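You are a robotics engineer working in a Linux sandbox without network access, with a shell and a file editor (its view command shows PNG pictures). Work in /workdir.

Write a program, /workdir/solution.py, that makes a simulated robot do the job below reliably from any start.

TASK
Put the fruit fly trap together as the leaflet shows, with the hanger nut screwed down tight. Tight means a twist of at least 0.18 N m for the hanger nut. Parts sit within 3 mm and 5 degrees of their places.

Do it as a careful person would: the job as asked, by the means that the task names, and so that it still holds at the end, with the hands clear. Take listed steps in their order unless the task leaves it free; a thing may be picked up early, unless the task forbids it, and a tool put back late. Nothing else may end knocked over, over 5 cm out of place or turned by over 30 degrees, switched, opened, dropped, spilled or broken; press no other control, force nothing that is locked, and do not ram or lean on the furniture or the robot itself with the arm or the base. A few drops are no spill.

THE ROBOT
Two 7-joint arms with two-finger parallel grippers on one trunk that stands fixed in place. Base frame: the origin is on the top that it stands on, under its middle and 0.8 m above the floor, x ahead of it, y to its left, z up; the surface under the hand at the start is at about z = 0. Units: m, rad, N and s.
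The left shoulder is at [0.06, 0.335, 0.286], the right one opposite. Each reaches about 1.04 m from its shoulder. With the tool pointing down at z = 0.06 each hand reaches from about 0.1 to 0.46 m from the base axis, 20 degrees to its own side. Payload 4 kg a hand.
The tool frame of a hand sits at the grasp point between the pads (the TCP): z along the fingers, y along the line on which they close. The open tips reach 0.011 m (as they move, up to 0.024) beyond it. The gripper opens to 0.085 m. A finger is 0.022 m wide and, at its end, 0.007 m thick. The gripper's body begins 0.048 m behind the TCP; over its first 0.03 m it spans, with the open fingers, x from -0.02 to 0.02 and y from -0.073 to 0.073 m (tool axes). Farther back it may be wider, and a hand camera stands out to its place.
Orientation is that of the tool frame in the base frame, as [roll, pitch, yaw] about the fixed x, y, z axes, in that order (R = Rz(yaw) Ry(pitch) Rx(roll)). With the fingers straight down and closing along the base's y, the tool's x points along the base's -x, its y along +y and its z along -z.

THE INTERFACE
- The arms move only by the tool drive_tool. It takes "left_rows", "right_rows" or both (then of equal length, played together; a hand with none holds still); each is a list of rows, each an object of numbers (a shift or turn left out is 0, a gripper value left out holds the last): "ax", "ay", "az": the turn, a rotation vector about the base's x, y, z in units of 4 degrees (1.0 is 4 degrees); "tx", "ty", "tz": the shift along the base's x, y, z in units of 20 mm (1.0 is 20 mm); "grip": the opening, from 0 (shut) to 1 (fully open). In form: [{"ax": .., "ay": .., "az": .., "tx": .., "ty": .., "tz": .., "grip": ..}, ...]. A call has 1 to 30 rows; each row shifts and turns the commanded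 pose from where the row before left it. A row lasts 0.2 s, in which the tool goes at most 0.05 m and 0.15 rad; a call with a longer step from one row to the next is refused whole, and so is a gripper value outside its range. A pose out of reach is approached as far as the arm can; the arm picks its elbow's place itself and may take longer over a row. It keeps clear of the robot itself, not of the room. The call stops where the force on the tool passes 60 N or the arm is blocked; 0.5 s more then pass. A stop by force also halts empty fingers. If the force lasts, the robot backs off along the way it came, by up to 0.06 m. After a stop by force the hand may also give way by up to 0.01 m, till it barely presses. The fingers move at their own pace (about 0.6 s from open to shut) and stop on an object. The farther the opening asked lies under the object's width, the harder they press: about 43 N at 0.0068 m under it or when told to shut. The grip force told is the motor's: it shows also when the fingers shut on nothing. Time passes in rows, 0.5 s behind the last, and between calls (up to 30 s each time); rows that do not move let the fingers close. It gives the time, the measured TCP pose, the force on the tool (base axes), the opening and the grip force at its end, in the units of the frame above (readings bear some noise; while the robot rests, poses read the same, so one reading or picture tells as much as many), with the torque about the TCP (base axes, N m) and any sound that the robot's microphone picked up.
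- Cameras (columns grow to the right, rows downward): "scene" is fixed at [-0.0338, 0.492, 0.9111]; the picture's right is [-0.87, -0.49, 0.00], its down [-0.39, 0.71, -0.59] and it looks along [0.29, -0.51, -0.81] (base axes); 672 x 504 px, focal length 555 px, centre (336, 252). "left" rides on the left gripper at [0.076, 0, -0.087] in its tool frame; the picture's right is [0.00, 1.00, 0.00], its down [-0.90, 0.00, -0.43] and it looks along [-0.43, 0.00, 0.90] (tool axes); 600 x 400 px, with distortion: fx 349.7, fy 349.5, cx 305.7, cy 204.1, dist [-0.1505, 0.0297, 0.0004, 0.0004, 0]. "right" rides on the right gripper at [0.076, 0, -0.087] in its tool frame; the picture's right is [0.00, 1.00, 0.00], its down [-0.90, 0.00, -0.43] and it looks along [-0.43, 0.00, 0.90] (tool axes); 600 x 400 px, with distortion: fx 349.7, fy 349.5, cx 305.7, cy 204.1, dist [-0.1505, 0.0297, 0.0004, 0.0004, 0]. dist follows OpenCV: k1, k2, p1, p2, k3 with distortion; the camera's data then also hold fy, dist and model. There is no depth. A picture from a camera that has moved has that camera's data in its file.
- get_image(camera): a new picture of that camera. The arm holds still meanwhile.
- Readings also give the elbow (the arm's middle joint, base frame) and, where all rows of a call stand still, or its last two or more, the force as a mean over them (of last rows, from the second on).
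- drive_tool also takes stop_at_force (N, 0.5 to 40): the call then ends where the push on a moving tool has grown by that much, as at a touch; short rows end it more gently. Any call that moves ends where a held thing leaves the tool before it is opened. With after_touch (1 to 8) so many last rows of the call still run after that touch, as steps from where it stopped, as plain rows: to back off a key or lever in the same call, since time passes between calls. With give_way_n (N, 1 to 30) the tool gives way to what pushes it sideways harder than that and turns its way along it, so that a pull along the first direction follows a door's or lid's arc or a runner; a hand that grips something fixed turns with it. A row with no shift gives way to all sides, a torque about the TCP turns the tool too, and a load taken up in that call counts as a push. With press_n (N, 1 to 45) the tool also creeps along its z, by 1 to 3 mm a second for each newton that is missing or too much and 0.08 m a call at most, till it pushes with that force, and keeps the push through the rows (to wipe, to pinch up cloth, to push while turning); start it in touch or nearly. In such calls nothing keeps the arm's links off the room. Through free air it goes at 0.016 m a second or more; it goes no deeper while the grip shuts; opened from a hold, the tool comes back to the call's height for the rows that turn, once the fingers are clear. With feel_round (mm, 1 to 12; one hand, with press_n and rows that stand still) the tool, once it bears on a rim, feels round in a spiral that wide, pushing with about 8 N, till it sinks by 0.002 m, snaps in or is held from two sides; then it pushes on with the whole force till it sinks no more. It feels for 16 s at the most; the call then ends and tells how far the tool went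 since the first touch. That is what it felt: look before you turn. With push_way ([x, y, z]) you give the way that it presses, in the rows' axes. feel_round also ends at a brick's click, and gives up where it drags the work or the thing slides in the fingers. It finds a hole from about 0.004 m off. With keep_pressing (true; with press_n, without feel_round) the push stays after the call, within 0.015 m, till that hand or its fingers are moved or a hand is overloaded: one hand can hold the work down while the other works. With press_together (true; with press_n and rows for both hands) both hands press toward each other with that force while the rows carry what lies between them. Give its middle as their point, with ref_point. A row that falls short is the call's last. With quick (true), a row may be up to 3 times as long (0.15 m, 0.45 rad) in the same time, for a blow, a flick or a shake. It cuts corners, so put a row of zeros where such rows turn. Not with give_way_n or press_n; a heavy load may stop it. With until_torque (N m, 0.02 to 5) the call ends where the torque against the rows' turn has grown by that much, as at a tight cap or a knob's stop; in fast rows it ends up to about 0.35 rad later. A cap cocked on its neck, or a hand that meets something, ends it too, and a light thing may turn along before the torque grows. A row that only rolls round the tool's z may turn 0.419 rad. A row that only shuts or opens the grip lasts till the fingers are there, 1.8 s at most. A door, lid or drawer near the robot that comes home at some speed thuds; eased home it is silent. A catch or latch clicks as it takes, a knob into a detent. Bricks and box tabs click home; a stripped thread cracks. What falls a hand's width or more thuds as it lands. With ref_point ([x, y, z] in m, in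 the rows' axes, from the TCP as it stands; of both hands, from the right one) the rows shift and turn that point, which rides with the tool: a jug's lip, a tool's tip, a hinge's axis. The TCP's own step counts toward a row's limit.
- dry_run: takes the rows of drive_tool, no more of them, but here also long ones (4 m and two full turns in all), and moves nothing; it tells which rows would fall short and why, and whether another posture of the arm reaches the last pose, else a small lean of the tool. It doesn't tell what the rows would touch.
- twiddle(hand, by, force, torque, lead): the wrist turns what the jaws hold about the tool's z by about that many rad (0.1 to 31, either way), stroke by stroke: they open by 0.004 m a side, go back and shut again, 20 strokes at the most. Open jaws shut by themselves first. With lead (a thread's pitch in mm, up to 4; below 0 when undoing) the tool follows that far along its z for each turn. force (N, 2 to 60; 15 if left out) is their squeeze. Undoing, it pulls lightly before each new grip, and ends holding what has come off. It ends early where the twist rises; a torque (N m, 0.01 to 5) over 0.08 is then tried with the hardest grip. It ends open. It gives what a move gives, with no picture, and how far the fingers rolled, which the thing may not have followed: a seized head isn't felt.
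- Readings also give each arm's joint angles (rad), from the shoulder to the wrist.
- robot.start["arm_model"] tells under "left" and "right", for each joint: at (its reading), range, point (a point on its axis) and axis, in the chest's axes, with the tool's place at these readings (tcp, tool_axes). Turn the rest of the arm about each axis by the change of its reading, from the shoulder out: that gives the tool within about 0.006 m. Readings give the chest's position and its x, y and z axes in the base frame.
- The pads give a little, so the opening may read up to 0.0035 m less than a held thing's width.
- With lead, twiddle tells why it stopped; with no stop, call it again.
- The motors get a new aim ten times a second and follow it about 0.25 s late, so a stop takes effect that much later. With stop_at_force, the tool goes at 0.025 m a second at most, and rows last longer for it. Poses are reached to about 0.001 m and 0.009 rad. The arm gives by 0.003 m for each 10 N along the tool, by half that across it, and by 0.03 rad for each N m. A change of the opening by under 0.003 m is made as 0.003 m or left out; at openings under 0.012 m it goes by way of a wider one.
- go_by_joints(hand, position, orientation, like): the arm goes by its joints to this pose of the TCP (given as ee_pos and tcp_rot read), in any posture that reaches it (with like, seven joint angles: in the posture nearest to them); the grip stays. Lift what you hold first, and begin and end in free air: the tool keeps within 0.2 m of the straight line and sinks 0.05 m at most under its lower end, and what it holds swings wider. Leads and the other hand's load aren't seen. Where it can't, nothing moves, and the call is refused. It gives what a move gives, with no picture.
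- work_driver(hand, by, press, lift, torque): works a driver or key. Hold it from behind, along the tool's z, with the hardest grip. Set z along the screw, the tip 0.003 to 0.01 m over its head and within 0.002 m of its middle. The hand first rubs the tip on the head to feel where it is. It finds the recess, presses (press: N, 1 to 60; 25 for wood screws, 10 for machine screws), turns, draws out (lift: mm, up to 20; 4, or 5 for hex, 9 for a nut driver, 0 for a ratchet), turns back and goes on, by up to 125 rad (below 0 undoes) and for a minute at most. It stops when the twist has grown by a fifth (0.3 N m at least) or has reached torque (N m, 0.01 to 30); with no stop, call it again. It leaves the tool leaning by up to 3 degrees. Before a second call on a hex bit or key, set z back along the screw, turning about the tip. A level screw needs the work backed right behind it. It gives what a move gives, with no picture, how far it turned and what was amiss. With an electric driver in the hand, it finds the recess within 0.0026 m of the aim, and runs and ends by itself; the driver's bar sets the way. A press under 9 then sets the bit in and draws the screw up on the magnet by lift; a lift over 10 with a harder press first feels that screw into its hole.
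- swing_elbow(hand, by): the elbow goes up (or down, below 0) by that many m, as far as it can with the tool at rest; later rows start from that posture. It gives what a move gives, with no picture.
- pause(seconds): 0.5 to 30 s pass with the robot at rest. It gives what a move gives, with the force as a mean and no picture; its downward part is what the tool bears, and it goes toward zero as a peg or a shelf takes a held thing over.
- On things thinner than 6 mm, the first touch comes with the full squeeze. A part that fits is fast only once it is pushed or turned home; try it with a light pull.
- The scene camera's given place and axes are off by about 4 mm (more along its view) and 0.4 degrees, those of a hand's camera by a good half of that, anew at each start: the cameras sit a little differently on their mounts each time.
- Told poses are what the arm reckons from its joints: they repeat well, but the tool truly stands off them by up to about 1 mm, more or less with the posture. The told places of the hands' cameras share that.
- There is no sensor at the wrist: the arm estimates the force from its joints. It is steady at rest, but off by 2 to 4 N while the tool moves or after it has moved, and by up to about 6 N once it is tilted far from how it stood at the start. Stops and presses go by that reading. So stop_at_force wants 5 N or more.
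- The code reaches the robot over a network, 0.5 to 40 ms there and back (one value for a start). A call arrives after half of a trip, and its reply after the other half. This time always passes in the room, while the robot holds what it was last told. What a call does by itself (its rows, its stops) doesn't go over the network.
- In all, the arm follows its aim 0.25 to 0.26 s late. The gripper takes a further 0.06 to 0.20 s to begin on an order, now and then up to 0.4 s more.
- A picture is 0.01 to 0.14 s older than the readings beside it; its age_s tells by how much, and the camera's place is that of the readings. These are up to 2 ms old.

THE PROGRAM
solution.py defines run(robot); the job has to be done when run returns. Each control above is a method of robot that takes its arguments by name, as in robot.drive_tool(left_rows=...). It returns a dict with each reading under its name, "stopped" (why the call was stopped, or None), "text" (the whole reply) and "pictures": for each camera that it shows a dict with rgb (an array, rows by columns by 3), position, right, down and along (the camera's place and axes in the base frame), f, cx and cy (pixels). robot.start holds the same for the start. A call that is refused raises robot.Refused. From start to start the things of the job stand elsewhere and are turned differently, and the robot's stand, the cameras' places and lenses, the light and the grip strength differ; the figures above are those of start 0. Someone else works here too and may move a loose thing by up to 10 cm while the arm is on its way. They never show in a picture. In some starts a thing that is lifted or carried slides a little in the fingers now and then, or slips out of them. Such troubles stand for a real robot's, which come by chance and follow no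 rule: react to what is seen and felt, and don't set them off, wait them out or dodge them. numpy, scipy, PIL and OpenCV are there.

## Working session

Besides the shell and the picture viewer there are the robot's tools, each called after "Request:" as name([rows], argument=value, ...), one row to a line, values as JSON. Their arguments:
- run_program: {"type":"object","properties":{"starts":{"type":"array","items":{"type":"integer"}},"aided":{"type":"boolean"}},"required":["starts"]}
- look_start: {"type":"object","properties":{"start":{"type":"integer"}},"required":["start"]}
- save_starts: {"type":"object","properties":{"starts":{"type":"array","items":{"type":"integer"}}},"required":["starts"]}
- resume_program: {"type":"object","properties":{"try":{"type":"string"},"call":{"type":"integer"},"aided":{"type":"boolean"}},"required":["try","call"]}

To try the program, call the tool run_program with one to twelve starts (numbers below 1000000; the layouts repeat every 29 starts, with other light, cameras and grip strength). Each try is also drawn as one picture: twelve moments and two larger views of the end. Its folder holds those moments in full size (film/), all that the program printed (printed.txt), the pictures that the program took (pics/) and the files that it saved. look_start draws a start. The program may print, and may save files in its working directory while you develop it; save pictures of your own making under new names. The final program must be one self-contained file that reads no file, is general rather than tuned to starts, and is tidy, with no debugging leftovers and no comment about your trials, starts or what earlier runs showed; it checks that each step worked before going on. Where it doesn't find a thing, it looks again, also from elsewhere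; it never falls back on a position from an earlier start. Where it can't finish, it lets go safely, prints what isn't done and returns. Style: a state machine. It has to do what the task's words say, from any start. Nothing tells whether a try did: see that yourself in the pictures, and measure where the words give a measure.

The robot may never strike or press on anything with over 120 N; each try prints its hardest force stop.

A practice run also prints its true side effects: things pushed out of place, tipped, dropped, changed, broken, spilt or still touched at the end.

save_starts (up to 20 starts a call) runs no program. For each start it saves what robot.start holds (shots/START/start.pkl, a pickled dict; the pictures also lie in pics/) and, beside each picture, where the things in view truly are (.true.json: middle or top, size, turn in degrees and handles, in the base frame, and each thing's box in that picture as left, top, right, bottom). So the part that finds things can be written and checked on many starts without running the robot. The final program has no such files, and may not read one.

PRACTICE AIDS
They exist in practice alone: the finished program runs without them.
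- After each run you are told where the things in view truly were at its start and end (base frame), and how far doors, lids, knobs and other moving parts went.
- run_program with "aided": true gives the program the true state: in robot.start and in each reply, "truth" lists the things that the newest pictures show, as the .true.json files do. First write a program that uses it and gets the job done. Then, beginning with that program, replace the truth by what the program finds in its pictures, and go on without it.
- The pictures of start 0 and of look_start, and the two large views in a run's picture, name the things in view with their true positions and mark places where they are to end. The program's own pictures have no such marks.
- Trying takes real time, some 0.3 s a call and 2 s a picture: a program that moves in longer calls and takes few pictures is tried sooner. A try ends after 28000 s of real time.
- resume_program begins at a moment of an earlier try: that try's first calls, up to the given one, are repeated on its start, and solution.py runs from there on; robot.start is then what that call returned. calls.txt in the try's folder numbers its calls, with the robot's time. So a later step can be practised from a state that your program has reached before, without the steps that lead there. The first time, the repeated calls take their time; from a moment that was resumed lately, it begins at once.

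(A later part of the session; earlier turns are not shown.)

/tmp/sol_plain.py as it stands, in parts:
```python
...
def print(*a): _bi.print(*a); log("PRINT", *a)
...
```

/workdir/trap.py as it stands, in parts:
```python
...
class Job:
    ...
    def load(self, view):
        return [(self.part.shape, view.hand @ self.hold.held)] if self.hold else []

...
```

```bash
cd /workdir; cat src/e_arm.py src/f_bench.py src/g_plan.py
```

```text
# ---------------------------------------------------------------- the arms

class Trouble(Exception):
    """A step did not come off."""


class Chain:
    """One arm's kinematics, worked out for many postures at once."""

    def __init__(self, model, chest):
        self.rest, self.limits = np.array(model["at"]), np.array(model["range"])
        self.points, self.axes = np.array(model["point"]) + chest, unit(np.array(model["axis"]))
        self.tool = Pose(np.array(model["tcp"]) + chest, np.array(model["tool_axes"]).T)
        self.shoulder = np.r_[self.points[0, :2], self.points[1, 2]]
        self.upper, self.fore = (np.linalg.norm(self.points[i + 2] - self.points[i]) for i in (1, 3))
        self.hand = (self.tool.p - self.points[5]) @ self.tool.R[:, 2]
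        self.sense = np.sign(self.axes[0, 2])

    def forward(self, joints):
        """The tool's poses, and the joints' points and axes."""
        frame, points, axes = Pose(np.zeros(3), np.eye(3)), [], []
        for point, axis, angle in zip(self.points, self.axes, (joints - self.rest).T):
            spin = turn(angle[:, None] * axis)
            frame = frame @ Pose(point - spin @ point, spin)
            points.append(frame.p + frame.R @ point)
            axes.append(frame.R @ axis)
        return frame @ self.tool, np.stack(points, 1), np.stack(axes, 1)

    def _guess(self, goals):
        """Postures with the elbow straight up over the line from shoulder to wrist."""
        span = goals.at(-self.hand) - self.shoulder
        length = np.clip(np.linalg.norm(span, axis=1), 0.25, self.upper + self.fore - 0.01)
        bearing = np.arctan2(span[:, 1], span[:, 0])
        raised = np.arccos((self.upper ** 2 + length ** 2 - self.fore ** 2) / (2 * self.upper * length))
        joints = np.zeros((len(span), 7))
        joints[:, 0] = self.sense * bearing
        joints[:, 1] = np.arccos(unit(span)[:, 2]) - raised
        joints[:, 3] = np.arccos((length ** 2 - self.upper ** 2 - self.fore ** 2) / (2 * self.upper * self.fore))
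        joints[:, 5] = 0.7
        heading = np.arctan2(goals.R[:, 0, 1], -goals.R[:, 1, 1])
        joints[:, 6] = self.sense * np.radians(wrapped(np.degrees(heading - bearing)))
        return joints

    def solve(self, goals, guess=None):
        """Postures for these tool poses, and the strain of each (inf where out of reach)."""
        joints = self._guess(goals) if guess is None else guess.copy()
        middle, half = self.limits.mean(1), np.diff(self.limits).ravel() / 2
        for iteration in range(36):
            tool, points, axes = self.forward(joints)
            miss = np.c_[goals.p - tool.p, 0.3 * turn_between(tool.R, goals.R)]
            columns = np.concatenate([np.cross(axes, tool.p[:, None] - points), 0.3 * axes], 2)
            rows = np.swapaxes(columns, 1, 2)
            wish = -0.3 * ((joints - middle) / half) ** 7
            wish[:, :3] += 0.6 * np.cross(axes[:, :3], points[:, 3:4] - points[:, :3])[..., 2]
            wish *= iteration < 26
            left = miss[..., None] - rows @ wish[..., None]
            step = wish + (columns @ np.linalg.solve(rows @ columns + 2e-4 * np.eye(6), left))[..., 0]
            step *= np.minimum(1, 0.4 / np.abs(step).max(1, keepdims=True).clip(1e-9))
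            joints = np.clip(joints + step, self.limits[:, 0] + 0.08, self.limits[:, 1] - 0.08)
        strain = (((joints - middle) / (0.92 * half)) ** 10).sum(1) + 10 * np.maximum(0.45 - points[:, 3, 2], 0)
        strain += 1.5 * np.exp(-(joints[:, 5] / 0.4) ** 2)
        return joints, np.where(np.linalg.norm(miss, axis=1) < 0.002, strain, np.inf)


class Arm:
    """One arm with its gripper and camera. `aim` is the pose last ordered, `pose` the one measured."""

    TRAVEL_HEIGHT = 0.265

    def __init__(self, robot, name):
        self.robot, self.name = robot, name
        self.chain = Chain(robot.start["arm_model"][name], np.array(robot.start["chest position"]))
        self._read(robot.start)
        self.aim, self.mount_error = self.pose, Pose(np.zeros(3), np.eye(3))
        self.picture = robot.start["pictures"][name]
        self.mount = self.pose.inverse() @ told_camera(self.picture)
        self.side = np.sign(self.chain.shoulder[1])
        self.parking = Pose(np.array([0.1, 0.74 * self.side, 0.38]), hand_axes(0, 0))

    @property
    def parked(self):
        return np.linalg.norm(self.pose.p - self.parking.p) < 0.01

    def _read(self, reply):
        told = {key[len(self.name) + 1:]: value for key, value in reply.items() if key.startswith(self.name + "_")}
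        self.pose = Pose(np.array(told["ee_pos"]), Rotation.from_euler("xyz", told["tcp_rot"]).as_matrix())
        self.joints, self.opening = np.array(told["joint angles"]), told["opening"]
        self.force, self.torque = np.array(told["contact_force"]), np.array(told["torque"])

    def drive(self, rows, **options):
        """Plays rows; tells why they were stopped, or None."""
        for first in range(0, len(rows), 30):
            reply = self.robot.drive_tool(**{self.name + "_rows": rows[first:first + 30]}, **options)
            self._read(reply)
            if reply["stopped"] or "press_n" in options:
                self.aim = self.pose
            if reply["stopped"]:
                return reply["stopped"]
        return None

    def slide(self, *goals, step=0.04, **options):
        """Goes through the poses in straight lines, as far as it gets; tells why it was stopped, or None."""
        rows = []
        for goal in goals:
            shift, spin = goal.p - self.aim.p, turn_between(self.aim.R, goal.R)
            count = max(math.ceil(max(np.linalg.norm(shift) / step, np.linalg.norm(spin) / 0.13)), 1)
            rows += [row(shift / count, spin / count)] * count
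            self.aim = goal
        stopped = self.drive(rows + [{}], **options)
        if not self.pose.near(self.aim, 0.003, 0.03):
            self.aim = self.pose
        return stopped

    def head_for(self, *goals, **options):
        """As slide, where nothing may get in the way."""
        stopped = self.slide(*goals, **options)
        if stopped:
            raise Trouble(f"the {self.name} arm was stopped: {stopped}")

    def reach(self, *goals, **options):
        """As head_for, where it has to get all the way."""
        self.head_for(*goals, **options)
        self.confirm(goals[-1])

    def confirm(self, goal):
        if not self.pose.near(goal, 0.005, 0.05):
            raise Trouble(f"the {self.name} arm fell short of its goal")

    def creep(self, goal, step=0.005, force=6):
        """Goes slowly toward the pose till it is stopped twice at the same place; tells whether it was."""
        stops = []
        while self.slide(goal, step=step, stop_at_force=force):
            if len(stops) == 2 or any(self.pose.near(stop, 0.003, 0.1) for stop in stops):
                return True
            stops.append(self.pose)
        self.confirm(goal)
        return False

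    def lower(self, distance, step=0.005):
        return self.creep(self.aim.shifted(-distance * UP), step)

    def twist(self, degrees, press, **options):
        """Turns clockwise about the vertical while pressing down; tells why it was stopped, or None."""
        count = math.ceil(degrees / 10)
        return self.drive([row(np.zeros(3), -math.radians(degrees / count) * UP)] * count + [{}], press_n=press, **options)

    def high(self, pose):
        return pose.shifted(np.maximum(self.TRAVEL_HEIGHT - pose.p[..., 2:], 0) * UP)

    def rise(self):
        if self.aim.p[2] < self.TRAVEL_HEIGHT - 0.005:
            self.head_for(self.high(self.aim), step=0.025)

    def swing(self, goal, posture):
        """Goes by the joints into this posture, or by rows that turn the hand the same way round."""
        try:
            reply = self.robot.go_by_joints(hand=self.name, position=goal.p.tolist(), like=posture.tolist(),
                                            orientation=Rotation.from_matrix(goal.R).as_euler("xyz").tolist())
        except self.robot.Refused:
            share = np.linspace(0, 1, 9)[1:-1, None]
            swept = self.chain.forward(self.joints + share * (posture - self.joints))[0].R
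            self.head_for(*map(Pose, self.aim.p + share * (goal.p - self.aim.p), swept), goal)
            return
        self._read(reply)
        self.aim = goal if np.linalg.norm(self.pose.p - goal.p) < 0.003 else self.pose
        if reply["stopped"]:
            raise Trouble(f"the {self.name} arm was stopped: {reply['stopped']}")

    def grip(self, opening):
        self.drive([{"grip": opening / OPEN}])

    def holds(self, grip):
        return -0.0035 < self.opening - grip.width < 0.0025

    def look(self):
        picture = self.robot.get_image(camera=self.name)["pictures"][self.name]
        return View(picture, told_camera(picture) @ self.mount_error, self.pose, self.opening)

    def would_see(self, hand, points):
        """The share of these points that the camera would show with the open hand in this pose."""
        return Sight(self.picture, hand @ self.mount, hand, OPEN).shows(points).mean()

    def facing(self, target, height, axes, pixel):
        """The hand's pose at this height that puts the target at this place in the picture (in focal lengths)."""
        ray, start = axes @ self.mount.R @ np.r_[pixel, 1], target - axes @ self.mount.p
        return Pose(start + ray * (height - start[..., 2:]) / ray[..., 2:], axes)


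def row(shift, spin):
    values = np.r_[shift / 0.02, np.degrees(spin) / 4]
    return dict(zip(("tx", "ty", "tz", "ax", "ay", "az"), values.tolist()))


# ---------------------------------------------------------------- the work place

# Upright keep-out cylinders as (x, y, radius, bottom, top): the robot's own posts in the base frame,
# and what stands round the board (grow bag, plant, scoop, sack), from the board's middle.
POSTS = np.array([(0.06, 0.335, 0.056, 0, 0.4), (0.06, -0.335, 0.056, 0, 0.4), (0, 0, 0.07, 0, 1.0)])
ROUND_BOARD = np.array([(-0.156, 0.581, 0.162, 0, 0.02), (-0.156, 0.581, 0.167, 0.03, 0.1), (-0.156, 0.581, 0.172, 0.1, 0.25),
                        (0.265, 0.566, 0.18, 0, 0.55), (0.05, -0.5, 0.1, 0, 0.045),
                        (0.37, -0.23, 0.2, 0, 0.22), (0.45, -0.25, 0.17, 0, 0.48)])


def hand_balls(opening):
    """Balls (x, y, z, radius) that fill the gripper, its camera and the wrist."""
    half, tip = opening / 2, fingertip(opening)
    pairs = [(x, half + 0.0035, tip - 0.0035, 0.0035) for x in (-0.0075, 0.0075)]
    pairs += [(x, half + 0.005, tip - 0.02, 0.006) for x in (-0.006, 0.006)]
    pairs += [(0, half + 0.013, tip - 0.042, 0.015), (0, half / 2 + 0.036, -0.05, 0.02), (0, 0.025, -0.075, 0.025),
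              (0.081, 0.008, -0.097, 0.024), (0.055, 0.025, -0.155, 0.025)]
    singles = [(0, 0, -0.115, 0.04), (0.05, 0, -0.115, 0.02)] + [(0, 0, z, 0.056) for z in (-0.16, -0.21, -0.26, -0.31)]
    return np.array(pairs + [(x, -y, z, r) for x, y, z, r in pairs] + singles)


def columns_round(shape, pose):
    """Upright cylinders that enclose a posed shape."""
    points = pose.place(shape.bulk)
    found = []
    for top in np.unique(np.ceil(points[:, 2] / 0.004)) * 0.004:
        layer = points[points[:, 2] > top - 0.004, :2]
        middle = (layer.min(0) + layer.max(0)) / 2
        found.append((*middle, max(np.linalg.norm(layer - middle, axis=1).max(), 0.004), 0, top))
    return np.array(found)


class Bench:
    """The board, and the room that the things on and round it leave for a hand."""

    def __init__(self):
        self.board = np.array([0.26, 0.08])
        self.things, self.decoys = {}, []

    def trap(self):
        return self.things[BASE.name][1]

    def on_rod(self, pose):
        return np.linalg.norm((pose.p - self.trap().p)[:2]) < 0.015

    def others(self, part):
        return [thing for name, thing in self.things.items() if name != part.name]

    def extent(self):
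        """The corners of the area in which parts are looked for."""
        return np.array([0.02, self.board[1] - 0.52]), self.board + (BOARD_HALF[0] - 0.005, 0.52)

    def lookouts(self, side):
        """Spots to look at that cover one side of that area: two on the board, and two before it."""
        return self.board + np.array([(-0.03, 0.14), (-0.03, 0.33), (-0.14, 0.27), (-0.14, 0.05)]) * (1, side)

    def fixtures(self):
        return np.vstack([POSTS, ROUND_BOARD + np.r_[self.board, 0, 0, 0]])

    def may_hold(self, places, radius=0.0):
        """Which of these places have room beside the fixtures and before the leaflet, and are not known to deceive."""
        feet = self.fixtures()[self.fixtures()[:, 3] == 0, :3]
        barred = np.vstack([feet + (0, 0, radius), *self.decoys])
        clear = (np.linalg.norm(places[:, None, :2] - barred[:, :2], axis=-1) > barred[:, 2]).all(1)
        return clear & (places[:, 0] < self.board[0] + BOARD_HALF[0] + 0.005)

    def may_bear(self, shape, pose):
        """Whether a shape could be in this pose: not in a fixture, and not sunk into the board or the bench."""
        points = pose.place(shape.bulk)
        return (self.may_hold(pose.at(shape.height / 2)[None], 0.6 * shape.radius)[0]
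                and points[:, 2].min() > self.level(points).min() - 0.007)

    def level(self, xy):
        """The height of what bears a thing here."""
        return np.where((np.abs(xy[..., :2] - self.board) < BOARD_HALF).all(-1), BOARD_TOP, 0.0)

    def columns(self, without):
        loose = [columns_round(*thing) for name, thing in self.things.items() if name not in without]
        return np.vstack([self.fixtures(), *loose])

    def room(self, centres, radii, without=()):
        """The least gap between each set of balls and the things, the board and bench aside."""
        columns = self.columns(without)
        aside = np.linalg.norm(centres[..., None, :2] - columns[:, :2], axis=-1) - columns[:, 2]
        beyond = np.maximum(centres[..., None, 2] - columns[:, 4], columns[:, 3] - centres[..., None, 2])
        gaps = np.hypot(np.maximum(aside, 0), np.maximum(beyond, 0)).min(-1)
        leaflet = self.board[0] + BOARD_HALF[0] + np.maximum(0.7 * centres[..., 2] - 0.016, 0.008)
        return (np.minimum(gaps, 0.82 * (leaflet - centres[..., 0])) - radii).min(-1)

    def headroom(self, centres, radii):
        """The least gap between each set of balls and the board or the bench."""
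        aside = np.linalg.norm(np.maximum(np.abs(centres[..., :2] - self.board) - BOARD_HALF, 0), axis=-1)
        over_board = np.hypot(aside, np.maximum(centres[..., 2] - BOARD_TOP, 0))
        return (np.minimum(over_board, centres[..., 2]) - radii).min(-1)

    def cost(self, arm, hands, openings, without=(), ways=()):
        """How awkward each pose of the hand is; inf where it or the poses on its way up do not fit or cannot be reached."""
        balls = np.unique(np.vstack([hand_balls(opening) for opening in openings]), axis=0)
        room = np.min([self.room(poses.place(balls[:, :3]), balls[:, 3], without) for poses in (hands, *ways)], 0)
        fits = (room > 0.002) & (self.headroom(hands.place(balls[:, :3]), balls[:, 3]) > 0.001)
        cost = np.where(fits, 60 * np.maximum(0.025 - room, 0), np.inf)
        if fits.any():
            low, joints = hands.pick(fits), None
            rise = arm.high((hands, *ways)[-1].pick(fits)).p - low.p
            shares = {0.0: 0.5, 0.4: 0.3, 1.0: 0.2} if rise.max() > 0.01 else {0.0: 1.0}
            for share, weight in shares.items():
                joints, strain = arm.chain.solve(low.shifted(share * rise), joints)
                cost[fits] += weight * strain
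        return cost


# ---------------------------------------------------------------- choosing poses

HEADINGS = np.arange(0, 360, 15)
SPINS = Rotation.from_euler("z", HEADINGS[:, None], degrees=True).as_matrix()
# Places in the picture (in focal lengths) where the trap shows past the fingers and their load,
# and the pairs of them that lie far enough apart to tell its distance.
CLEAR_PIXELS = np.array([(-0.45, 0.0), (-0.3, -0.22), (0.0, -0.3), (0.3, -0.22), (0.45, 0.0)])
PIXEL_PAIRS = np.array([(0, 4), (0, 3), (1, 4), (1, 3), (0, 2), (2, 4)])
# How far across the pads, and how far up, a grip may be off its place where room is short.
GIVES = np.array([(0, 0), (0, 2), (5, 0), (-5, 0)]) * MM

# An arm and a pose of its hand; where a part is concerned, the grip and the part's pose in the hand.
Choice = namedtuple("Choice", "cost arm hand grip held", defaults=(None,) * 4)
NO_WAY = Choice(np.inf)


def cheapest(choices):
    return min(choices, key=lambda choice: choice.cost, default=NO_WAY)


def poised(hands):
    """From where the hand goes in along its fingers, and to where it draws back."""
    return hands.shifted(-0.055 * hands.R[..., 2])


def hovering(hands):
    """Where it waits over that."""
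    return hands.shifted(0.1 * UP - 0.055 * hands.R[..., 2] * (1, 1, 0))


def grip_frames(grip, spins):
    """The hand's poses in the part's frame, for these turns about the part's axis."""
    axes = np.array([hand_axes(spin, grip.lean) for spin in spins]) @ euler("z", grip.roll)
    point = grip.height * UP + grip.aside * axes[..., 1]
    return Pose(point - (fingertip(grip.width) - grip.depth) * axes[..., 2], axes)


class Planner:
    """Weighs arms, grips and headings by reach and clearance, and shuns those that have failed."""

    def __init__(self, arms, bench):
        self.arms, self.bench, self.failures = arms, bench, []

    def weigh(self, arm, hands, grip=None, without=(), ways=()):
        """The cost of each of these poses; staying with the same arm, on its side and turned as it is counts for it."""
        cost = self.bench.cost(arm, hands, (grip.width, grip.opening) if grip else (OPEN,), without, ways)
        cost += 0.3 * arm.parked + 2 * np.maximum(-arm.side * hands.p[:, 1] - 0.1, 0)
        cost += 0.15 * np.linalg.norm(turn_between(arm.aim.R, hands.R), axis=1)
        for failed in self.failures:
            if failed.arm is arm:
                cost += 3 * hands.near(failed.hand, 0.04, 0.5)
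        return cost

    def best(self, arm, hands, grip=None, without=(), ways=(), extra=0.0):
        cost = self.weigh(arm, hands, grip, without, ways) + extra
        return Choice(cost.min(), arm, hands.pick(cost.argmin()), grip)

    def route(self, arm, goal, over, load):
        """Stations (pose, posture) to a place over the goal, with the swings between them clear of everything."""
        chain = arm.chain
        end = chain.solve(stacked([over]), chain.solve(stacked([goal]))[0])[0][0]
        halfway = chain.forward((arm.joints + end)[None] / 2)[0].pick(0)
        straight = (arm.aim.p + over.p) / 2
        places = (halfway.p, straight, (straight + np.r_[self.bench.board, straight[2]]) / 2)
        vias = [Pose(place + rise * UP, halfway.R) for place in places for rise in (0, 0.05, 0.1)]
        postures, strains = chain.solve(stacked(vias), np.tile((arm.joints + end) / 2, (len(vias), 1)))
        balls = np.vstack([hand_balls(arm.opening), np.c_[load, np.zeros(len(load))]])

        def merit(stations):
            joints = np.array([arm.joints] + [posture for _, posture in stations])
            centres = chain.forward(np.linspace(joints[:-1], joints[1:], 12).reshape(-1, 7))[0].place(balls[:, :3])
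            over_rod = (centres[..., 2] - balls[:, 3]).min() - BOARD_TOP - BASE.shape.height
            room = min(self.bench.room(centres, balls[:, 3]).min(), over_rod, 0.025)
            return room - 0.003 * len(stations) - 0.002 * np.abs(np.diff(joints, axis=0)).max(1).sum()

        detours = [[(via, posture)] for via, posture, strain in zip(vias, postures, strains) if strain < np.inf]
        return max((stations + [(over, end)] for stations in [[]] + detours), key=merit)

    def vantage(self, arm, target, height, lean, headings=HEADINGS):
        """A pose at this height from which the camera has the target before it."""
        axes = np.array([hand_axes(heading, lean) for heading in headings])
        return self.best(arm, arm.facing(target, height, axes, (0.0, -0.1)))

    def close_ups(self, arm, hover, points):
        """Up to two poses round this one, well apart, from which the camera has all the points in view."""
        shifts = np.vstack([np.zeros(3), 0.05 * SPINS[::3, :, 0] + 0.02 * UP, 0.09 * SPINS[::3, :, 0] + 0.03 * UP])
        hands = Pose(hover.p + shifts, np.array([hover.R] * len(shifts)))
        cost = self.bench.cost(arm, hands, (OPEN,)) + 10 * np.linalg.norm(shifts, axis=1)
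        cost += [10 * (1 - arm.would_see(hand, points)) for hand in map(Pose, *hands)]
        first = cost.argmin()
        second = np.where(np.linalg.norm(shifts - shifts[first], axis=1) > 0.045, cost, np.inf)
        return [hands.pick(costs.argmin()) for costs in (cost, second) if costs.min() < np.inf]

    def viewing(self, arm, axes):
        """For each of these turns of the hand, the cost and the places of the best two looks at the trap."""
        hands = [arm.facing(self.bench.trap().at(0.06), arm.TRAVEL_HEIGHT, axes, pixel) for pixel in CLEAR_PIXELS]
        costs = np.array([self.bench.cost(arm, poses, (OPEN,)) for poses in hands])[PIXEL_PAIRS].mean(1) / 2
        costs += 0.1 * np.arange(len(PIXEL_PAIRS))[:, None]
        return costs.min(0), stacked(hands).p[PIXEL_PAIRS[costs.argmin(0)], np.arange(len(axes))[:, None]]

    def at_rod(self, arm, part, grip, held):
        """The hand's pose with the part on its seat."""
        hands = Pose(self.bench.trap().at(part.seat + part.short), SPINS) @ held.inverse()
        return self.best(arm, hands, grip, (BASE.name, part.name), extra=self.viewing(arm, hands.R)[0])._replace(held=held)

    def grasp(self, arm, part, pose, grip):
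        """The best way to put this grip on the part, with the jaws closing about level."""
        spins = np.arange(0, 360, 7.5) + math.degrees(math.atan2(pose.R[2, 1], pose.R[2, 0])) if pose.tilt() > 2 else HEADINGS
        hands = pose @ grip_frames(grip, (0, 180) if part.shape.eye and grip in part.grips else spins)
        usable = np.flatnonzero((np.abs(hands.R[:, 2, 1]) < 0.4) & (hands.R[:, 2, 2] < 0))
        if not len(usable):
            return NO_WAY
        index, give = (grid.ravel() for grid in np.meshgrid(usable, range(1 if grip in part.grips else len(GIVES))))
        hands, (aside, up) = hands.pick(index), GIVES[give].T
        hands = hands.shifted(aside[:, None] * hands.R[:, :, 0] + up[:, None] * UP)
        without = (part.name, BASE.name) if self.bench.on_rod(pose) and grip in part.grips else (part.name,)
        choice = self.best(arm, hands, grip, without, (poised(hands), hovering(hands)), 4 * np.abs(hands.R[:, 2, 1]) + 1.5 * (give > 0))
        return choice._replace(held=choice.hand.inverse() @ pose)

    def pickup(self, part, pose, like=NO_WAY):
        """The best grasp: one that leads straight onto the rod, else one to set the part down anew.

        With `like`, only the arm and the grip of that choice are weighed.
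        """
        ends = [pose] + [part.shape.reversed(pose)] * part.two_ended
        best = NO_WAY
        arms, options = ([like.arm], [like.grip]) if like.grip else (self.arms, part.grips + part.handling)
        for grip in options:
            detour = 0 if grip in part.grips else 4 if -40 < grip.lean < 70 else 8
            for arm, end in ((arm, end) for arm in arms for end in ends if detour < best.cost):
                choice = self.grasp(arm, part, end, grip)
                if choice.cost < best.cost:
                    onward = detour or self.at_rod(arm, part, grip, choice.held).cost
                    best = cheapest([best, choice._replace(cost=choice.cost + (onward if onward < np.inf else 4))])
        return best

    def free_spots(self, part):
        """Some places on the board with room for the part, well apart from each other."""
        spots = self.bench.board + shift_grid(0.3, 0.025, np.eye(2))
        spots = spots[(np.abs(spots - self.bench.board) < BOARD_HALF - part.shape.radius - 0.02).all(1)]
        centres = np.c_[spots, np.full(len(spots), BOARD_TOP)][:, None]
        room = self.bench.room(centres, part.shape.radius, (part.name,))
        chosen = []
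        for index in np.argsort(0.1 * np.abs(spots[:, 1]) - np.minimum(room, 0.07)):
            if room[index] > 0.015 and all(np.linalg.norm(spots[index] - other) > 0.07 for other in chosen):
                chosen.append(spots[index])
        return chosen[:5]

    def set_down(self, arm, part, grip, held):
        """Where and how to set the part down so that it is handier afterwards: upright, tipped to fall upright, or lying."""
        options, spots = [], self.free_spots(part)
        for change, tip in ((0, 0), (0, 20), (0, -20), (0, 35), (0, -35), (90, 0), (-90, 0)):
            axes = settled(hand_axes(0, grip.lean + change) @ held.R)
            lying = axes[2, 2] < 0.5
            if not spots or axes[2, 2] < -0.5 or (lying and (tip or 90 not in part.tilts)):
                continue
            turns = SPINS @ euler("y", tip) @ axes
            hands = stacked([resting(part.shape, turned, spot, BOARD_TOP) for spot in spots for turned in turns]) @ held.inverse()
            costs = self.weigh(arm, hands, grip, (part.name,), (poised(hands), hovering(hands)))
            costs += 3 * lying + abs(tip) / 8 + np.linalg.norm((hands.p - arm.pose.p)[:, :2], axis=1)
            for group in np.arange(len(costs)).reshape(len(spots) * (4 if lying else 1), -1):
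                best = group[costs[group].argmin()]
                options += [Choice(costs[best], arm, hands.pick(best), grip)] * bool(costs[best] < np.inf)
        options.sort(key=lambda choice: choice.cost)
        return cheapest(choice._replace(cost=choice.cost + self.pickup(part, landed(part.shape, choice.hand @ held)).cost)
                        for choice in options[:6])
```

```bash
cd /workdir; ls; ls shots | head -50; cat > t42.py <<'E'
import pickle,glob,json,numpy as np
for d in sorted(glob.glob('shots/*'),key=lambda s:int(s.split('/')[1])):
    s=pickle.load(open(d+'/start.pkl','rb'))
    t=json.load(open(glob.glob(d+'/pics/*scene.true.json')[0]))
    t=t if isinstance(t,list) else t.get('things',t)
    b=[x for x in t if x['name']=='trap base'][0]['centre']
    print(d,np.round(b[:2],3),'L',s['left_ee_pos'],np.round(s['left_tcp_rot'],2),'R',s['right_ee_pos'],np.round(s['right_tcp_rot'],2))
E
python t42.py
```

```text
__pycache__
a.txt
b.txt
bc.py
bi.py
bm.py
bounds.pkl
bs.py
bs2.py
bs3.py
bt.py
build.sh
bundle.pkl
bv.py
cf.pkl
cn.pkl
co.pkl
dev.py
devlib.py
e1.py
e2.py
e3.py
e4.py
e5.py
ed.py
held_cases.pkl
held_res0.pkl
held_res1.pkl
insp0.pkl
insp1.pkl
kin.py
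mem.txt
mk
mk18.txt
mk2.txt
mock.py
mont.py
nutposes.pkl
o1.txt
o2.txt
ov.py
pics
pk.py
pose_027_start14.pkl
pose_027_start18.pkl
pose_027_start2.pkl
pose_030_start18.pkl
pose_030_start5.pkl
pose_sleeve17.pkl
runs
shots
solution.py
src
src_027
src_030b
start0
t1.py
t10.py
t11.py
t12.py
t13.py
t14.py
t15.py
t16.py
t17.py
t18.py
t19.py
t2.py
t20.py
t21.py
t22.py
t23.py
t24.py
t25.py
t26.py
t27.py
t28.py
t29.py
t3.py
t30.py
t31.py
t32.py
t33.py
t34.py
t35.py
t36.py
t37.py
t38.py
t39.py
t4.py
t40.py
t41.py
t5.py
t6.py
t7.py
t8.py
t9.py
tab.py
tab2.py
trap.py
v
vt.py
x_drop.py
x_dry.py
0
1
10
11
12
13
14
15
16
17
18
19
2
20
21
22
23
24
25
26
27
28
3
4
5
6
7
8
9
shots/0 [0.285 0.005] L [0.4434, 0.1221, 0.2886] [-3.14  0.   -3.14] R [0.3668, -0.2768, 0.3271] [-3.14  0.    3.14]
shots/1 [0.285 0.055] L [0.4442, 0.1183, 0.2643] [3.14 0.   3.14] R [0.4967, -0.2212, 0.307] [ 3.14  0.   -3.14]
shots/2 [0.285 0.055] L [0.4183, 0.1906, 0.3546] [-3.14  0.   -3.14] R [0.4308, -0.1613, 0.3192] [-3.14  0.    3.14]
shots/3 [0.235 0.055] L [0.3642, 0.0935, 0.3497] [-3.14 -0.   -3.14] R [0.4005, -0.227, 0.3558] [3.14 0.   3.14]
shots/4 [0.285 0.055] L [0.4457, 0.1122, 0.2892] [ 3.14  0.   -3.14] R [0.4256, -0.1729, 0.3707] [ 3.14 -0.   -3.14]
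shots/5 [0.285 0.105] L [0.375, 0.2664, 0.3186] [3.14 0.   3.14] R [0.363, -0.099, 0.3497] [-3.14  0.    3.14]
shots/6 [0.235 0.005] L [0.369, 0.0736, 0.3253] [-3.14  0.    3.14] R [0.4532, -0.3006, 0.2647] [-3.14  0.    3.14]
shots/7 [0.285 0.055] L [0.438, 0.1398, 0.2969] [-3.14  0.    3.14] R [0.4737, -0.2672, 0.2661] [3.14 0.   3.14]
shots/8 [0.285 0.055] L [0.3684, 0.0757, 0.3665] [-3.14  0.    3.14] R [0.4493, -0.3057, 0.333] [ 3.14  0.   -3.14]
shots/9 [0.285 0.055] L [0.4378, 0.1402, 0.2977] [3.14 0.   3.14] R [0.4713, -0.2707, 0.3582] [-3.14  0.    3.14]
shots/10 [0.285 0.105] L [0.4039, 0.2202, 0.3367] [-3.14  0.    3.14] R [0.3621, -0.1008, 0.3671] [-3.14  0.   -3.14]
shots/11 [0.285 0.155] L [0.4025, 0.2225, 0.3592] [-3.14  0.   -3.14] R [0.4459, -0.1115, 0.3324] [-3.14  0.   -3.14]
shots/12 [0.285 0.055] L [0.4921, 0.2307, 0.3161] [-3.14  0.    3.14] R [0.4304, -0.1611, 0.3631] [3.14 0.   3.14]
shots/13 [0.285 0.005] L [0.4425, 0.1242, 0.2689] [ 3.14  0.   -3.14] R [0.431, -0.3321, 0.3215] [3.14 0.   3.14]
shots/14 [0.285 0.055] L [0.4432, 0.1232, 0.3019] [-3.14  0.   -3.14] R [0.4276, -0.1683, 0.2872] [3.14 0.   3.14]
shots/15 [0.285 0.005] L [0.4564, 0.0575, 0.3733] [-3.14  0.    3.14] R [0.4434, -0.4432, 0.282] [3.14 0.   3.14]
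shots/16 [0.285 0.055] L [0.4298, 0.1634, 0.3423] [ 3.14 -0.   -3.14] R [0.5046, -0.2025, 0.2781] [-3.14  0.    3.14]
shots/17 [0.285 0.055] L [0.49, 0.2354, 0.3244] [-3.14  0.    3.14] R [0.4949, -0.2246, 0.2684] [ 3.14  0.   -3.14]
shots/18 [0.235 0.055] L [0.4442, 0.1179, 0.308] [3.14 0.   3.14] R [0.5038, -0.2028, 0.2774] [-3.14  0.   -3.14]
shots/19 [0.235 0.055] L [0.4446, 0.1171, 0.2853] [ 3.14 -0.    3.14] R [0.4106, -0.2073, 0.3656] [ 3.14  0.   -3.14]
shots/20 [0.285 0.055] L [0.3582, 0.1149, 0.3656] [ 3.14  0.   -3.14] R [0.4245, -0.1773, 0.2961] [3.14 0.   3.14]
shots/21 [0.285 0.005] L [0.458, 0.0419, 0.3739] [-3.14  0.    3.14] R [0.3616, -0.2838, 0.342] [-3.14  0.    3.14]Traceback (most recent call last):
  File "/workdir/t42.py", line 6, in <module>
    b=[x for x in t if x['name']=='trap base'][0]['centre']
      ~~~~~~~~~~~~~~~~~~~~~~~~~~~~~~~~~~~~~~~~^^^
IndexError: list index out of range
```

```bash
cd /workdir; cat mock.py
```

```text
"""dev: kinematic stand-in for the robot; tests the state machine's logic. usage: mock.py start [event...]"""
import sys,os,importlib.util,types
from t8 import *
COL={'red':(200,60,55),'green':(70,130,80),'yellow':(210,180,40),'purple':(140,70,160),'black':(50,50,50),'steel':(190,190,190),'grid':(55,55,55),'clear':(0,0,0),'ground':(0,0,0)}
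COLS=np.array([COL[m] for m in MATERIALS],float)
def cloud(sh):
    P=[]
    for r0,z0,r1,z1 in zip(sh.r0,sh.z0,sh.r1,sh.z1):
        s=np.linspace(0,1,int(np.hypot(r1-r0,z1-z0)/.001)+2)[:,None]; a=np.linspace(0,2*np.pi,120); r=r0+s*(r1-r0)
        P.append(np.stack([r*np.cos(a),r*np.sin(a),z0+s*(z1-z0)+0*a],-1).reshape(-1,3))
    if sh.eye:
        a,b=np.meshgrid(np.linspace(0,6.28,60),np.linspace(0,6.28,12)); r=.0085+.0023*np.cos(b)
        P.append(np.stack([r*np.cos(a),.0023*np.sin(b),.026+r*np.sin(a)],-1).reshape(-1,3))
    return np.vstack(P)
CL={p.name:cloud(p.shape) for p in ORDER}; BY={p.name:p for p in (BASE,)+ORDER}; TN={'base':'trap base','sleeve':'trap sleeve'}
class Refused(Exception): pass
class Mock:
    Refused=Refused
    def __init__(s,n,events):
        s.rng=np.random.default_rng(n); s.arms,s.b,_=world(n%29,s.rng); s.start=pickle.load(open(f'shots/{n%29}/start.pkl','rb')); s.events=events
        s.P={k:v[1] for k,v in s.b.things.items()}
        for p,xy in ((NUT,(.03,.35)),(RING,(-.08,-.33)),(HOLDER,(.045,-.343)),(STRAINER,(0,-.25)),(SHIELD,(.01,.263))):
            if p.name not in s.P: s.P[p.name]=resting(p.shape,euler('ZYZ',40,90*(p is NUT),20),s.b.board+xy,.015)
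        s.A={a.name:a for a in s.arms}; s.op={h:.085 for h in s.A}; s.held={}; s.t=0; s.on=set(); s.turns=0; s.tz=0; s.count={}
        s.err={h:Pose(s.rng.normal(size=3)*.0022,turn(s.rng.normal(size=3)*.004)) for h in s.A}
        l=s.start['pictures']['left']; s.rays={}
    def reply(s,stopped=None,**k):
        r=dict(t=s.t,stopped=stopped,text='',**k)
        for h,a in s.A.items(): r.update({h+'_ee_pos':a.pose.p.round(4).tolist(),h+'_tcp_rot':Rotation.from_matrix(a.pose.R).as_euler('xyz').tolist(),h+'_joint angles':a.joints.tolist(),h+'_opening':round(s.op[h],4),h+'_contact_force':[0,0,0],h+'_torque':[0,0,round(s.tz+s.rng.normal()*.08,2)]})
        return r
    def fire(s,kind,name):
        k=f'{kind}:{name.split()[-1]}'; s.count[k]=s.count.get(k,0)+1; return f'{k}:{s.count[k]}' in s.events
    def drop(s,name,tilt=0):
        p=BY[name]; c=s.P[name].p+np.r_[s.rng.normal(size=2)*.01,0]; s.P[name]=resting(p.shape,euler('ZYZ',30,tilt,0),c,s.b.level(c)); print('** dropped',name,c.round(3))
    def free(s,h,pose):
        if h not in s.held: return True
        name,rel=s.held[h]; p=BY[name]; q=pose@rel; B=s.P['base']; e=np.linalg.norm((q.p-B.p)[:2]); z=q.p[2]-B.p[2]; seat=p.seat+(max(.007-s.turns/360*.00125,0) if p is NUT else 0)
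        if z>.157: s.on.discard(name)
        elif p is SLEEVE and e<.03:
            if z<(seat if e<.0018 else .0355): return False
            if z<.035: s.on.add(name)
        elif name in s.on: return z>=seat-1e-4
        elif e<.0015: s.on.add(name); print('** threaded',name,'e %.2f'%(e*1e3))
        elif e<p.shape.radius: print('** miss',name,'e %.2f'%(e*1e3)); return False
        return q.place(p.shape.ring_points)[:,2].min()>s.b.level(q.p)-3e-4
    def put(s,h,pose):
        a=s.A[h]; old=a.pose; a.pose=pose
        if h in s.held:
            name,rel=s.held[h]; s.P[name]=pose@rel
            if name==NUT.name and name in s.on: s.turns+=wrapped(heading_of(old.R)-heading_of(pose.R))
    def drive_tool(s,left_rows=None,right_rows=None,**o):
        h='left' if left_rows else 'right'; rows=left_rows or right_rows; a=s.A[h]; assert 1<=len(rows)<=30; s.t+=.5; s.tz=0
        for r in rows:
            d=np.array([r.get(k,0) for k in ('tx','ty','tz')])*.02; w=np.radians([r.get(k,0)*4 for k in ('ax','ay','az')])
            assert np.linalg.norm(d)<=.0501 and (np.linalg.norm(w)<=.1501 or (abs(unit(w)@a.pose.R[:,2])>.999 and not d.any())),r
            s.t+=max(.2,np.linalg.norm(d)/.025*('stop_at_force' in o)); n=int(np.linalg.norm(d)/.0004)+1 if d[2]<0 else 1
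            for i in range(n):
                q=Pose(a.pose.p+d/n,turn(w/n)@a.pose.R)
                if d[2]<0 and not s.free(h,q): return s.reply('stopped: force'+('' if 'stop_at_force' in o else ' 60 N!!'))
                if d[2]>0: s.free(h,q)
                s.put(h,q)
            if w.any(): a.joints=a.chain.solve(stacked([a.pose]),a.joints[None])[0][0]
            if 'press_n' in o:
                while s.free(h,a.pose.shifted(-1e-4*UP)) and h in s.held: s.put(h,a.pose.shifted(-1e-4*UP))
                s.tz=min(max(s.turns-2016,0)*.011,.022*o['press_n'])
                if s.tz>o.get('until_torque',9): return s.reply('stopped: torque')
            if 'grip' in r: s.grip(h,r['grip']*.085); s.t+=.5
            if h in s.held and d[2]>0:
                name=s.held[h][0]
                if s.fire('slip',name): del s.held[h]; s.op[h]=0; s.drop(name,90*(BY[name] in (NUT,RING))); return s.reply('stopped: left the tool')
                if s.fire('slide',name): s.held[h]=(name,Pose(np.array([.002,0,.003]),euler('y',5))@s.held[h][1]); print('** slid')
        j,st=a.chain.solve(stacked([a.pose]),a.joints[None]); a.joints=j[0]
        if st[0]==np.inf: print('** unreachable by rows',h,a.pose.p.round(3),a.joints.round(2))
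        if 'stop_at_force' in o and h not in s.held:
            name=min(CL,key=lambda k:np.linalg.norm(s.P[k].p-a.pose.p))
            if s.fire('late',name): s.shove(name)
        return s.reply()
    def shove(s,name):
        s.b.things={k:(BY[k].shape,v) for k,v in s.P.items()}
        for i in range(999):
            d=np.r_[euler('z',s.rng.uniform(0,360))[:2,0]*s.rng.uniform(.04,.1),0]; c=s.P[name].p+d
            if (abs(c[:2]-s.b.board)<BOARD_HALF-.03).all() and s.b.room(c[None],BY[name].shape.radius,(name,*s.on))>.01: break
        for k in [name]+list(s.on)*(name=='base'): s.P[k]=s.P[k].shifted(d)
        if name!='base': s.P[name]=resting(BY[name].shape,s.P[name].R,s.P[name].at(BY[name].shape.height/2),.015)
        print('** moved',name,d.round(3))
    def grip(s,h,w):
        a=s.A[h]
        if h in s.held and w>s.op[h]:
            name,_=s.held.pop(h); p=BY[name]; B=s.P['base']
            if name in s.on: s.P[name]=Pose(B.at(p.seat+(max(.007-s.turns/360*.00125,0) if p is NUT else 0)),euler('z',math.degrees(math.atan2(s.P[name].R[1,0],s.P[name].R[0,0]))))
            elif s.P[name].place(p.shape.ring_points)[:,2].min()>.019: s.drop(name)
        elif w<s.op[h]:
            for name,c in CL.items():
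                q=(a.pose.inverse()@s.P[name]).place(c); tip=fingertip(.02); q=q[(abs(q[:,0])<.011)&(q[:,2]<tip)&(q[:,2]>tip-.037)&(abs(q[:,1])<s.op[h]/2+.002)]
                if len(q) and np.ptp(q[:,1])>w:
                    w=np.ptp(q[:,1]); rel=(a.pose.inverse()@s.P[name]).shifted(np.array([0,-(q[:,1].min()+q[:,1].max())/2,0])); s.held[h]=(name,rel); s.P[name]=a.pose@rel; break
        s.op[h]=w
    def go_by_joints(s,hand,position,orientation,like):
        a=s.A[hand]; q=Pose(np.array(position),Rotation.from_euler('xyz',orientation).as_matrix()); j,st=a.chain.solve(stacked([q]),np.array([like]))
        if st[0]==np.inf: raise Refused('out of reach')
        T=a.chain.forward(a.joints+np.linspace(0,1,15)[:,None]*(j[0]-a.joints))[0]; balls=hand_balls(.085); room=s.b.room(T.place(balls[:,:3]),balls[:,3],tuple(CL)).min()
        if room<.005 or T.p[:,2].min()<.245: print('** swing',hand,'room %.3f low %.3f'%(room,T.p[:,2].min()),a.joints.round(1),j[0].round(1))
        s.t+=.5+np.abs(j[0]-a.joints).max()/.35; a.joints=j[0]; s.put(hand,q)
        name=min(s.P,key=lambda k:np.linalg.norm((s.P[k].p-q.p)[:2]) if k not in s.on and k!=s.held.get(hand,[0])[0] else 9)
        if s.fire('move',name): s.shove(name)
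        return s.reply()
    def get_image(s,camera):
        a=s.A[camera]; p=dict(s.start['pictures'][camera]); told=a.pose@a.mount; cam=told@s.err[camera]; v=Sight(p,cam,a.pose,.085)
        if camera not in s.rays:
            g=np.stack(np.meshgrid(np.arange(600.),np.arange(400.)),-1).reshape(-1,1,2); K=np.array([[v.focal[0],0,v.centre[0]],[0,v.focal[1],v.centre[1]],[0,0,1]])
            s.rays[camera]=unit(np.c_[cv2.undistortPoints(g,K,v.lens).reshape(-1,2),np.ones(len(g))]).reshape(400,600,3)
        rays=s.rays[camera]@cam.R.T; depth=np.full((400,600),9.); g=cam.p+rays*((.015-cam.p[2])/np.minimum(rays[...,2:],-.01))
        im=np.where(s.b.level(g)[...,None]>0,np.array([140.,140,130]),np.array([230.,225,215]))
        for name,pose in s.P.items():
            sh=BY[name].shape; w=pose.place(sh.ring_points)
            if (((w-cam.p)@cam.R)[:,2]<.02).any(): continue
            px=v.project(w); lo=np.clip(px.min(0)-3,0,(600,400)).astype(int); hi=np.clip(px.max(0)+3,0,(600,400)).astype(int); box=np.s_[lo[1]:hi[1],lo[0]:hi[0]]
            if (hi-lo).min()<1 or name=='sleeve': continue
            R=rays[box].reshape(-1,3)@pose.R; dd,ii=map(np.concatenate,zip(*[sh._hits((cam.p-pose.p)@pose.R,c,True) for c in np.array_split(R,len(R)//8000+1)])); dd=dd.reshape(depth[box].shape); ii=ii.reshape(dd.shape)
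            m=dd<depth[box]; depth[box][m]=dd[m]; im[box][m]=COLS[sh.material[ii[m]]]*(.65+.35*np.abs(np.cos(sh.slope[ii[m]])))[:,None]
        im=im.astype(np.uint8)
        def line(w,col,th):
            px=v.project(w); ok=(np.linalg.norm(w-cam.p,axis=1)<sample(depth.astype(np.float32),px)+.003)&(((w-cam.p)@cam.R)[:,2]>.3*np.linalg.norm(w-cam.p,axis=1))
            for i in np.flatnonzero(ok[1:]&ok[:-1]): cv2.line(im,*(tuple((q*16).astype(int).tolist()) for q in px[i:i+2]),col,th,cv2.LINE_AA,4)
        t=np.linspace(0,6.29,90)
        for z in (0,.068):
            w=s.P['sleeve'].place(np.c_[.0431*np.cos(t),.0431*np.sin(t),z+0*t]); line(w,(185,190,185),max(int(.0026*350/np.linalg.norm(w.mean(0)-cam.p)-.5),1))
        w=s.P[NUT.name].place(np.c_[.0085*np.cos(t),0*t,.026+.0085*np.sin(t)]); line(w,(30,30,30),max(int(.0046*350/np.linalg.norm(w.mean(0)-cam.p)-.5),1))
        p.update(rgb=np.clip(cv2.GaussianBlur(im,(0,0),.8)+s.rng.normal(size=im.shape)*2,0,255).astype(np.uint8),position=told.p,right=told.R[:,0],down=told.R[:,1],along=told.R[:,2])
        return s.reply(pictures={camera:p},truth=[dict(name=TN.get(k,k),centre=q.at(BY[k].shape.height/2),tilt=round(q.tilt())) for k,q in s.P.items()])
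if __name__=='__main__':
    n=int(sys.argv[1]); m=Mock(n,sys.argv[2:]); spec=importlib.util.spec_from_file_location('sol','/workdir/solution.py'); os.makedirs(f'mk/{n}',exist_ok=True); os.chdir(f'mk/{n}')
    sol=importlib.util.module_from_spec(spec); spec.loader.exec_module(sol); sol.run(m); print(n,'t %.0f'%m.t,'on',len(m.on),'turns %.0f'%m.turns,'pics',sol._D['pic'],'calls',sol._D['n'],'cpu %.0f'%time.process_time())
```

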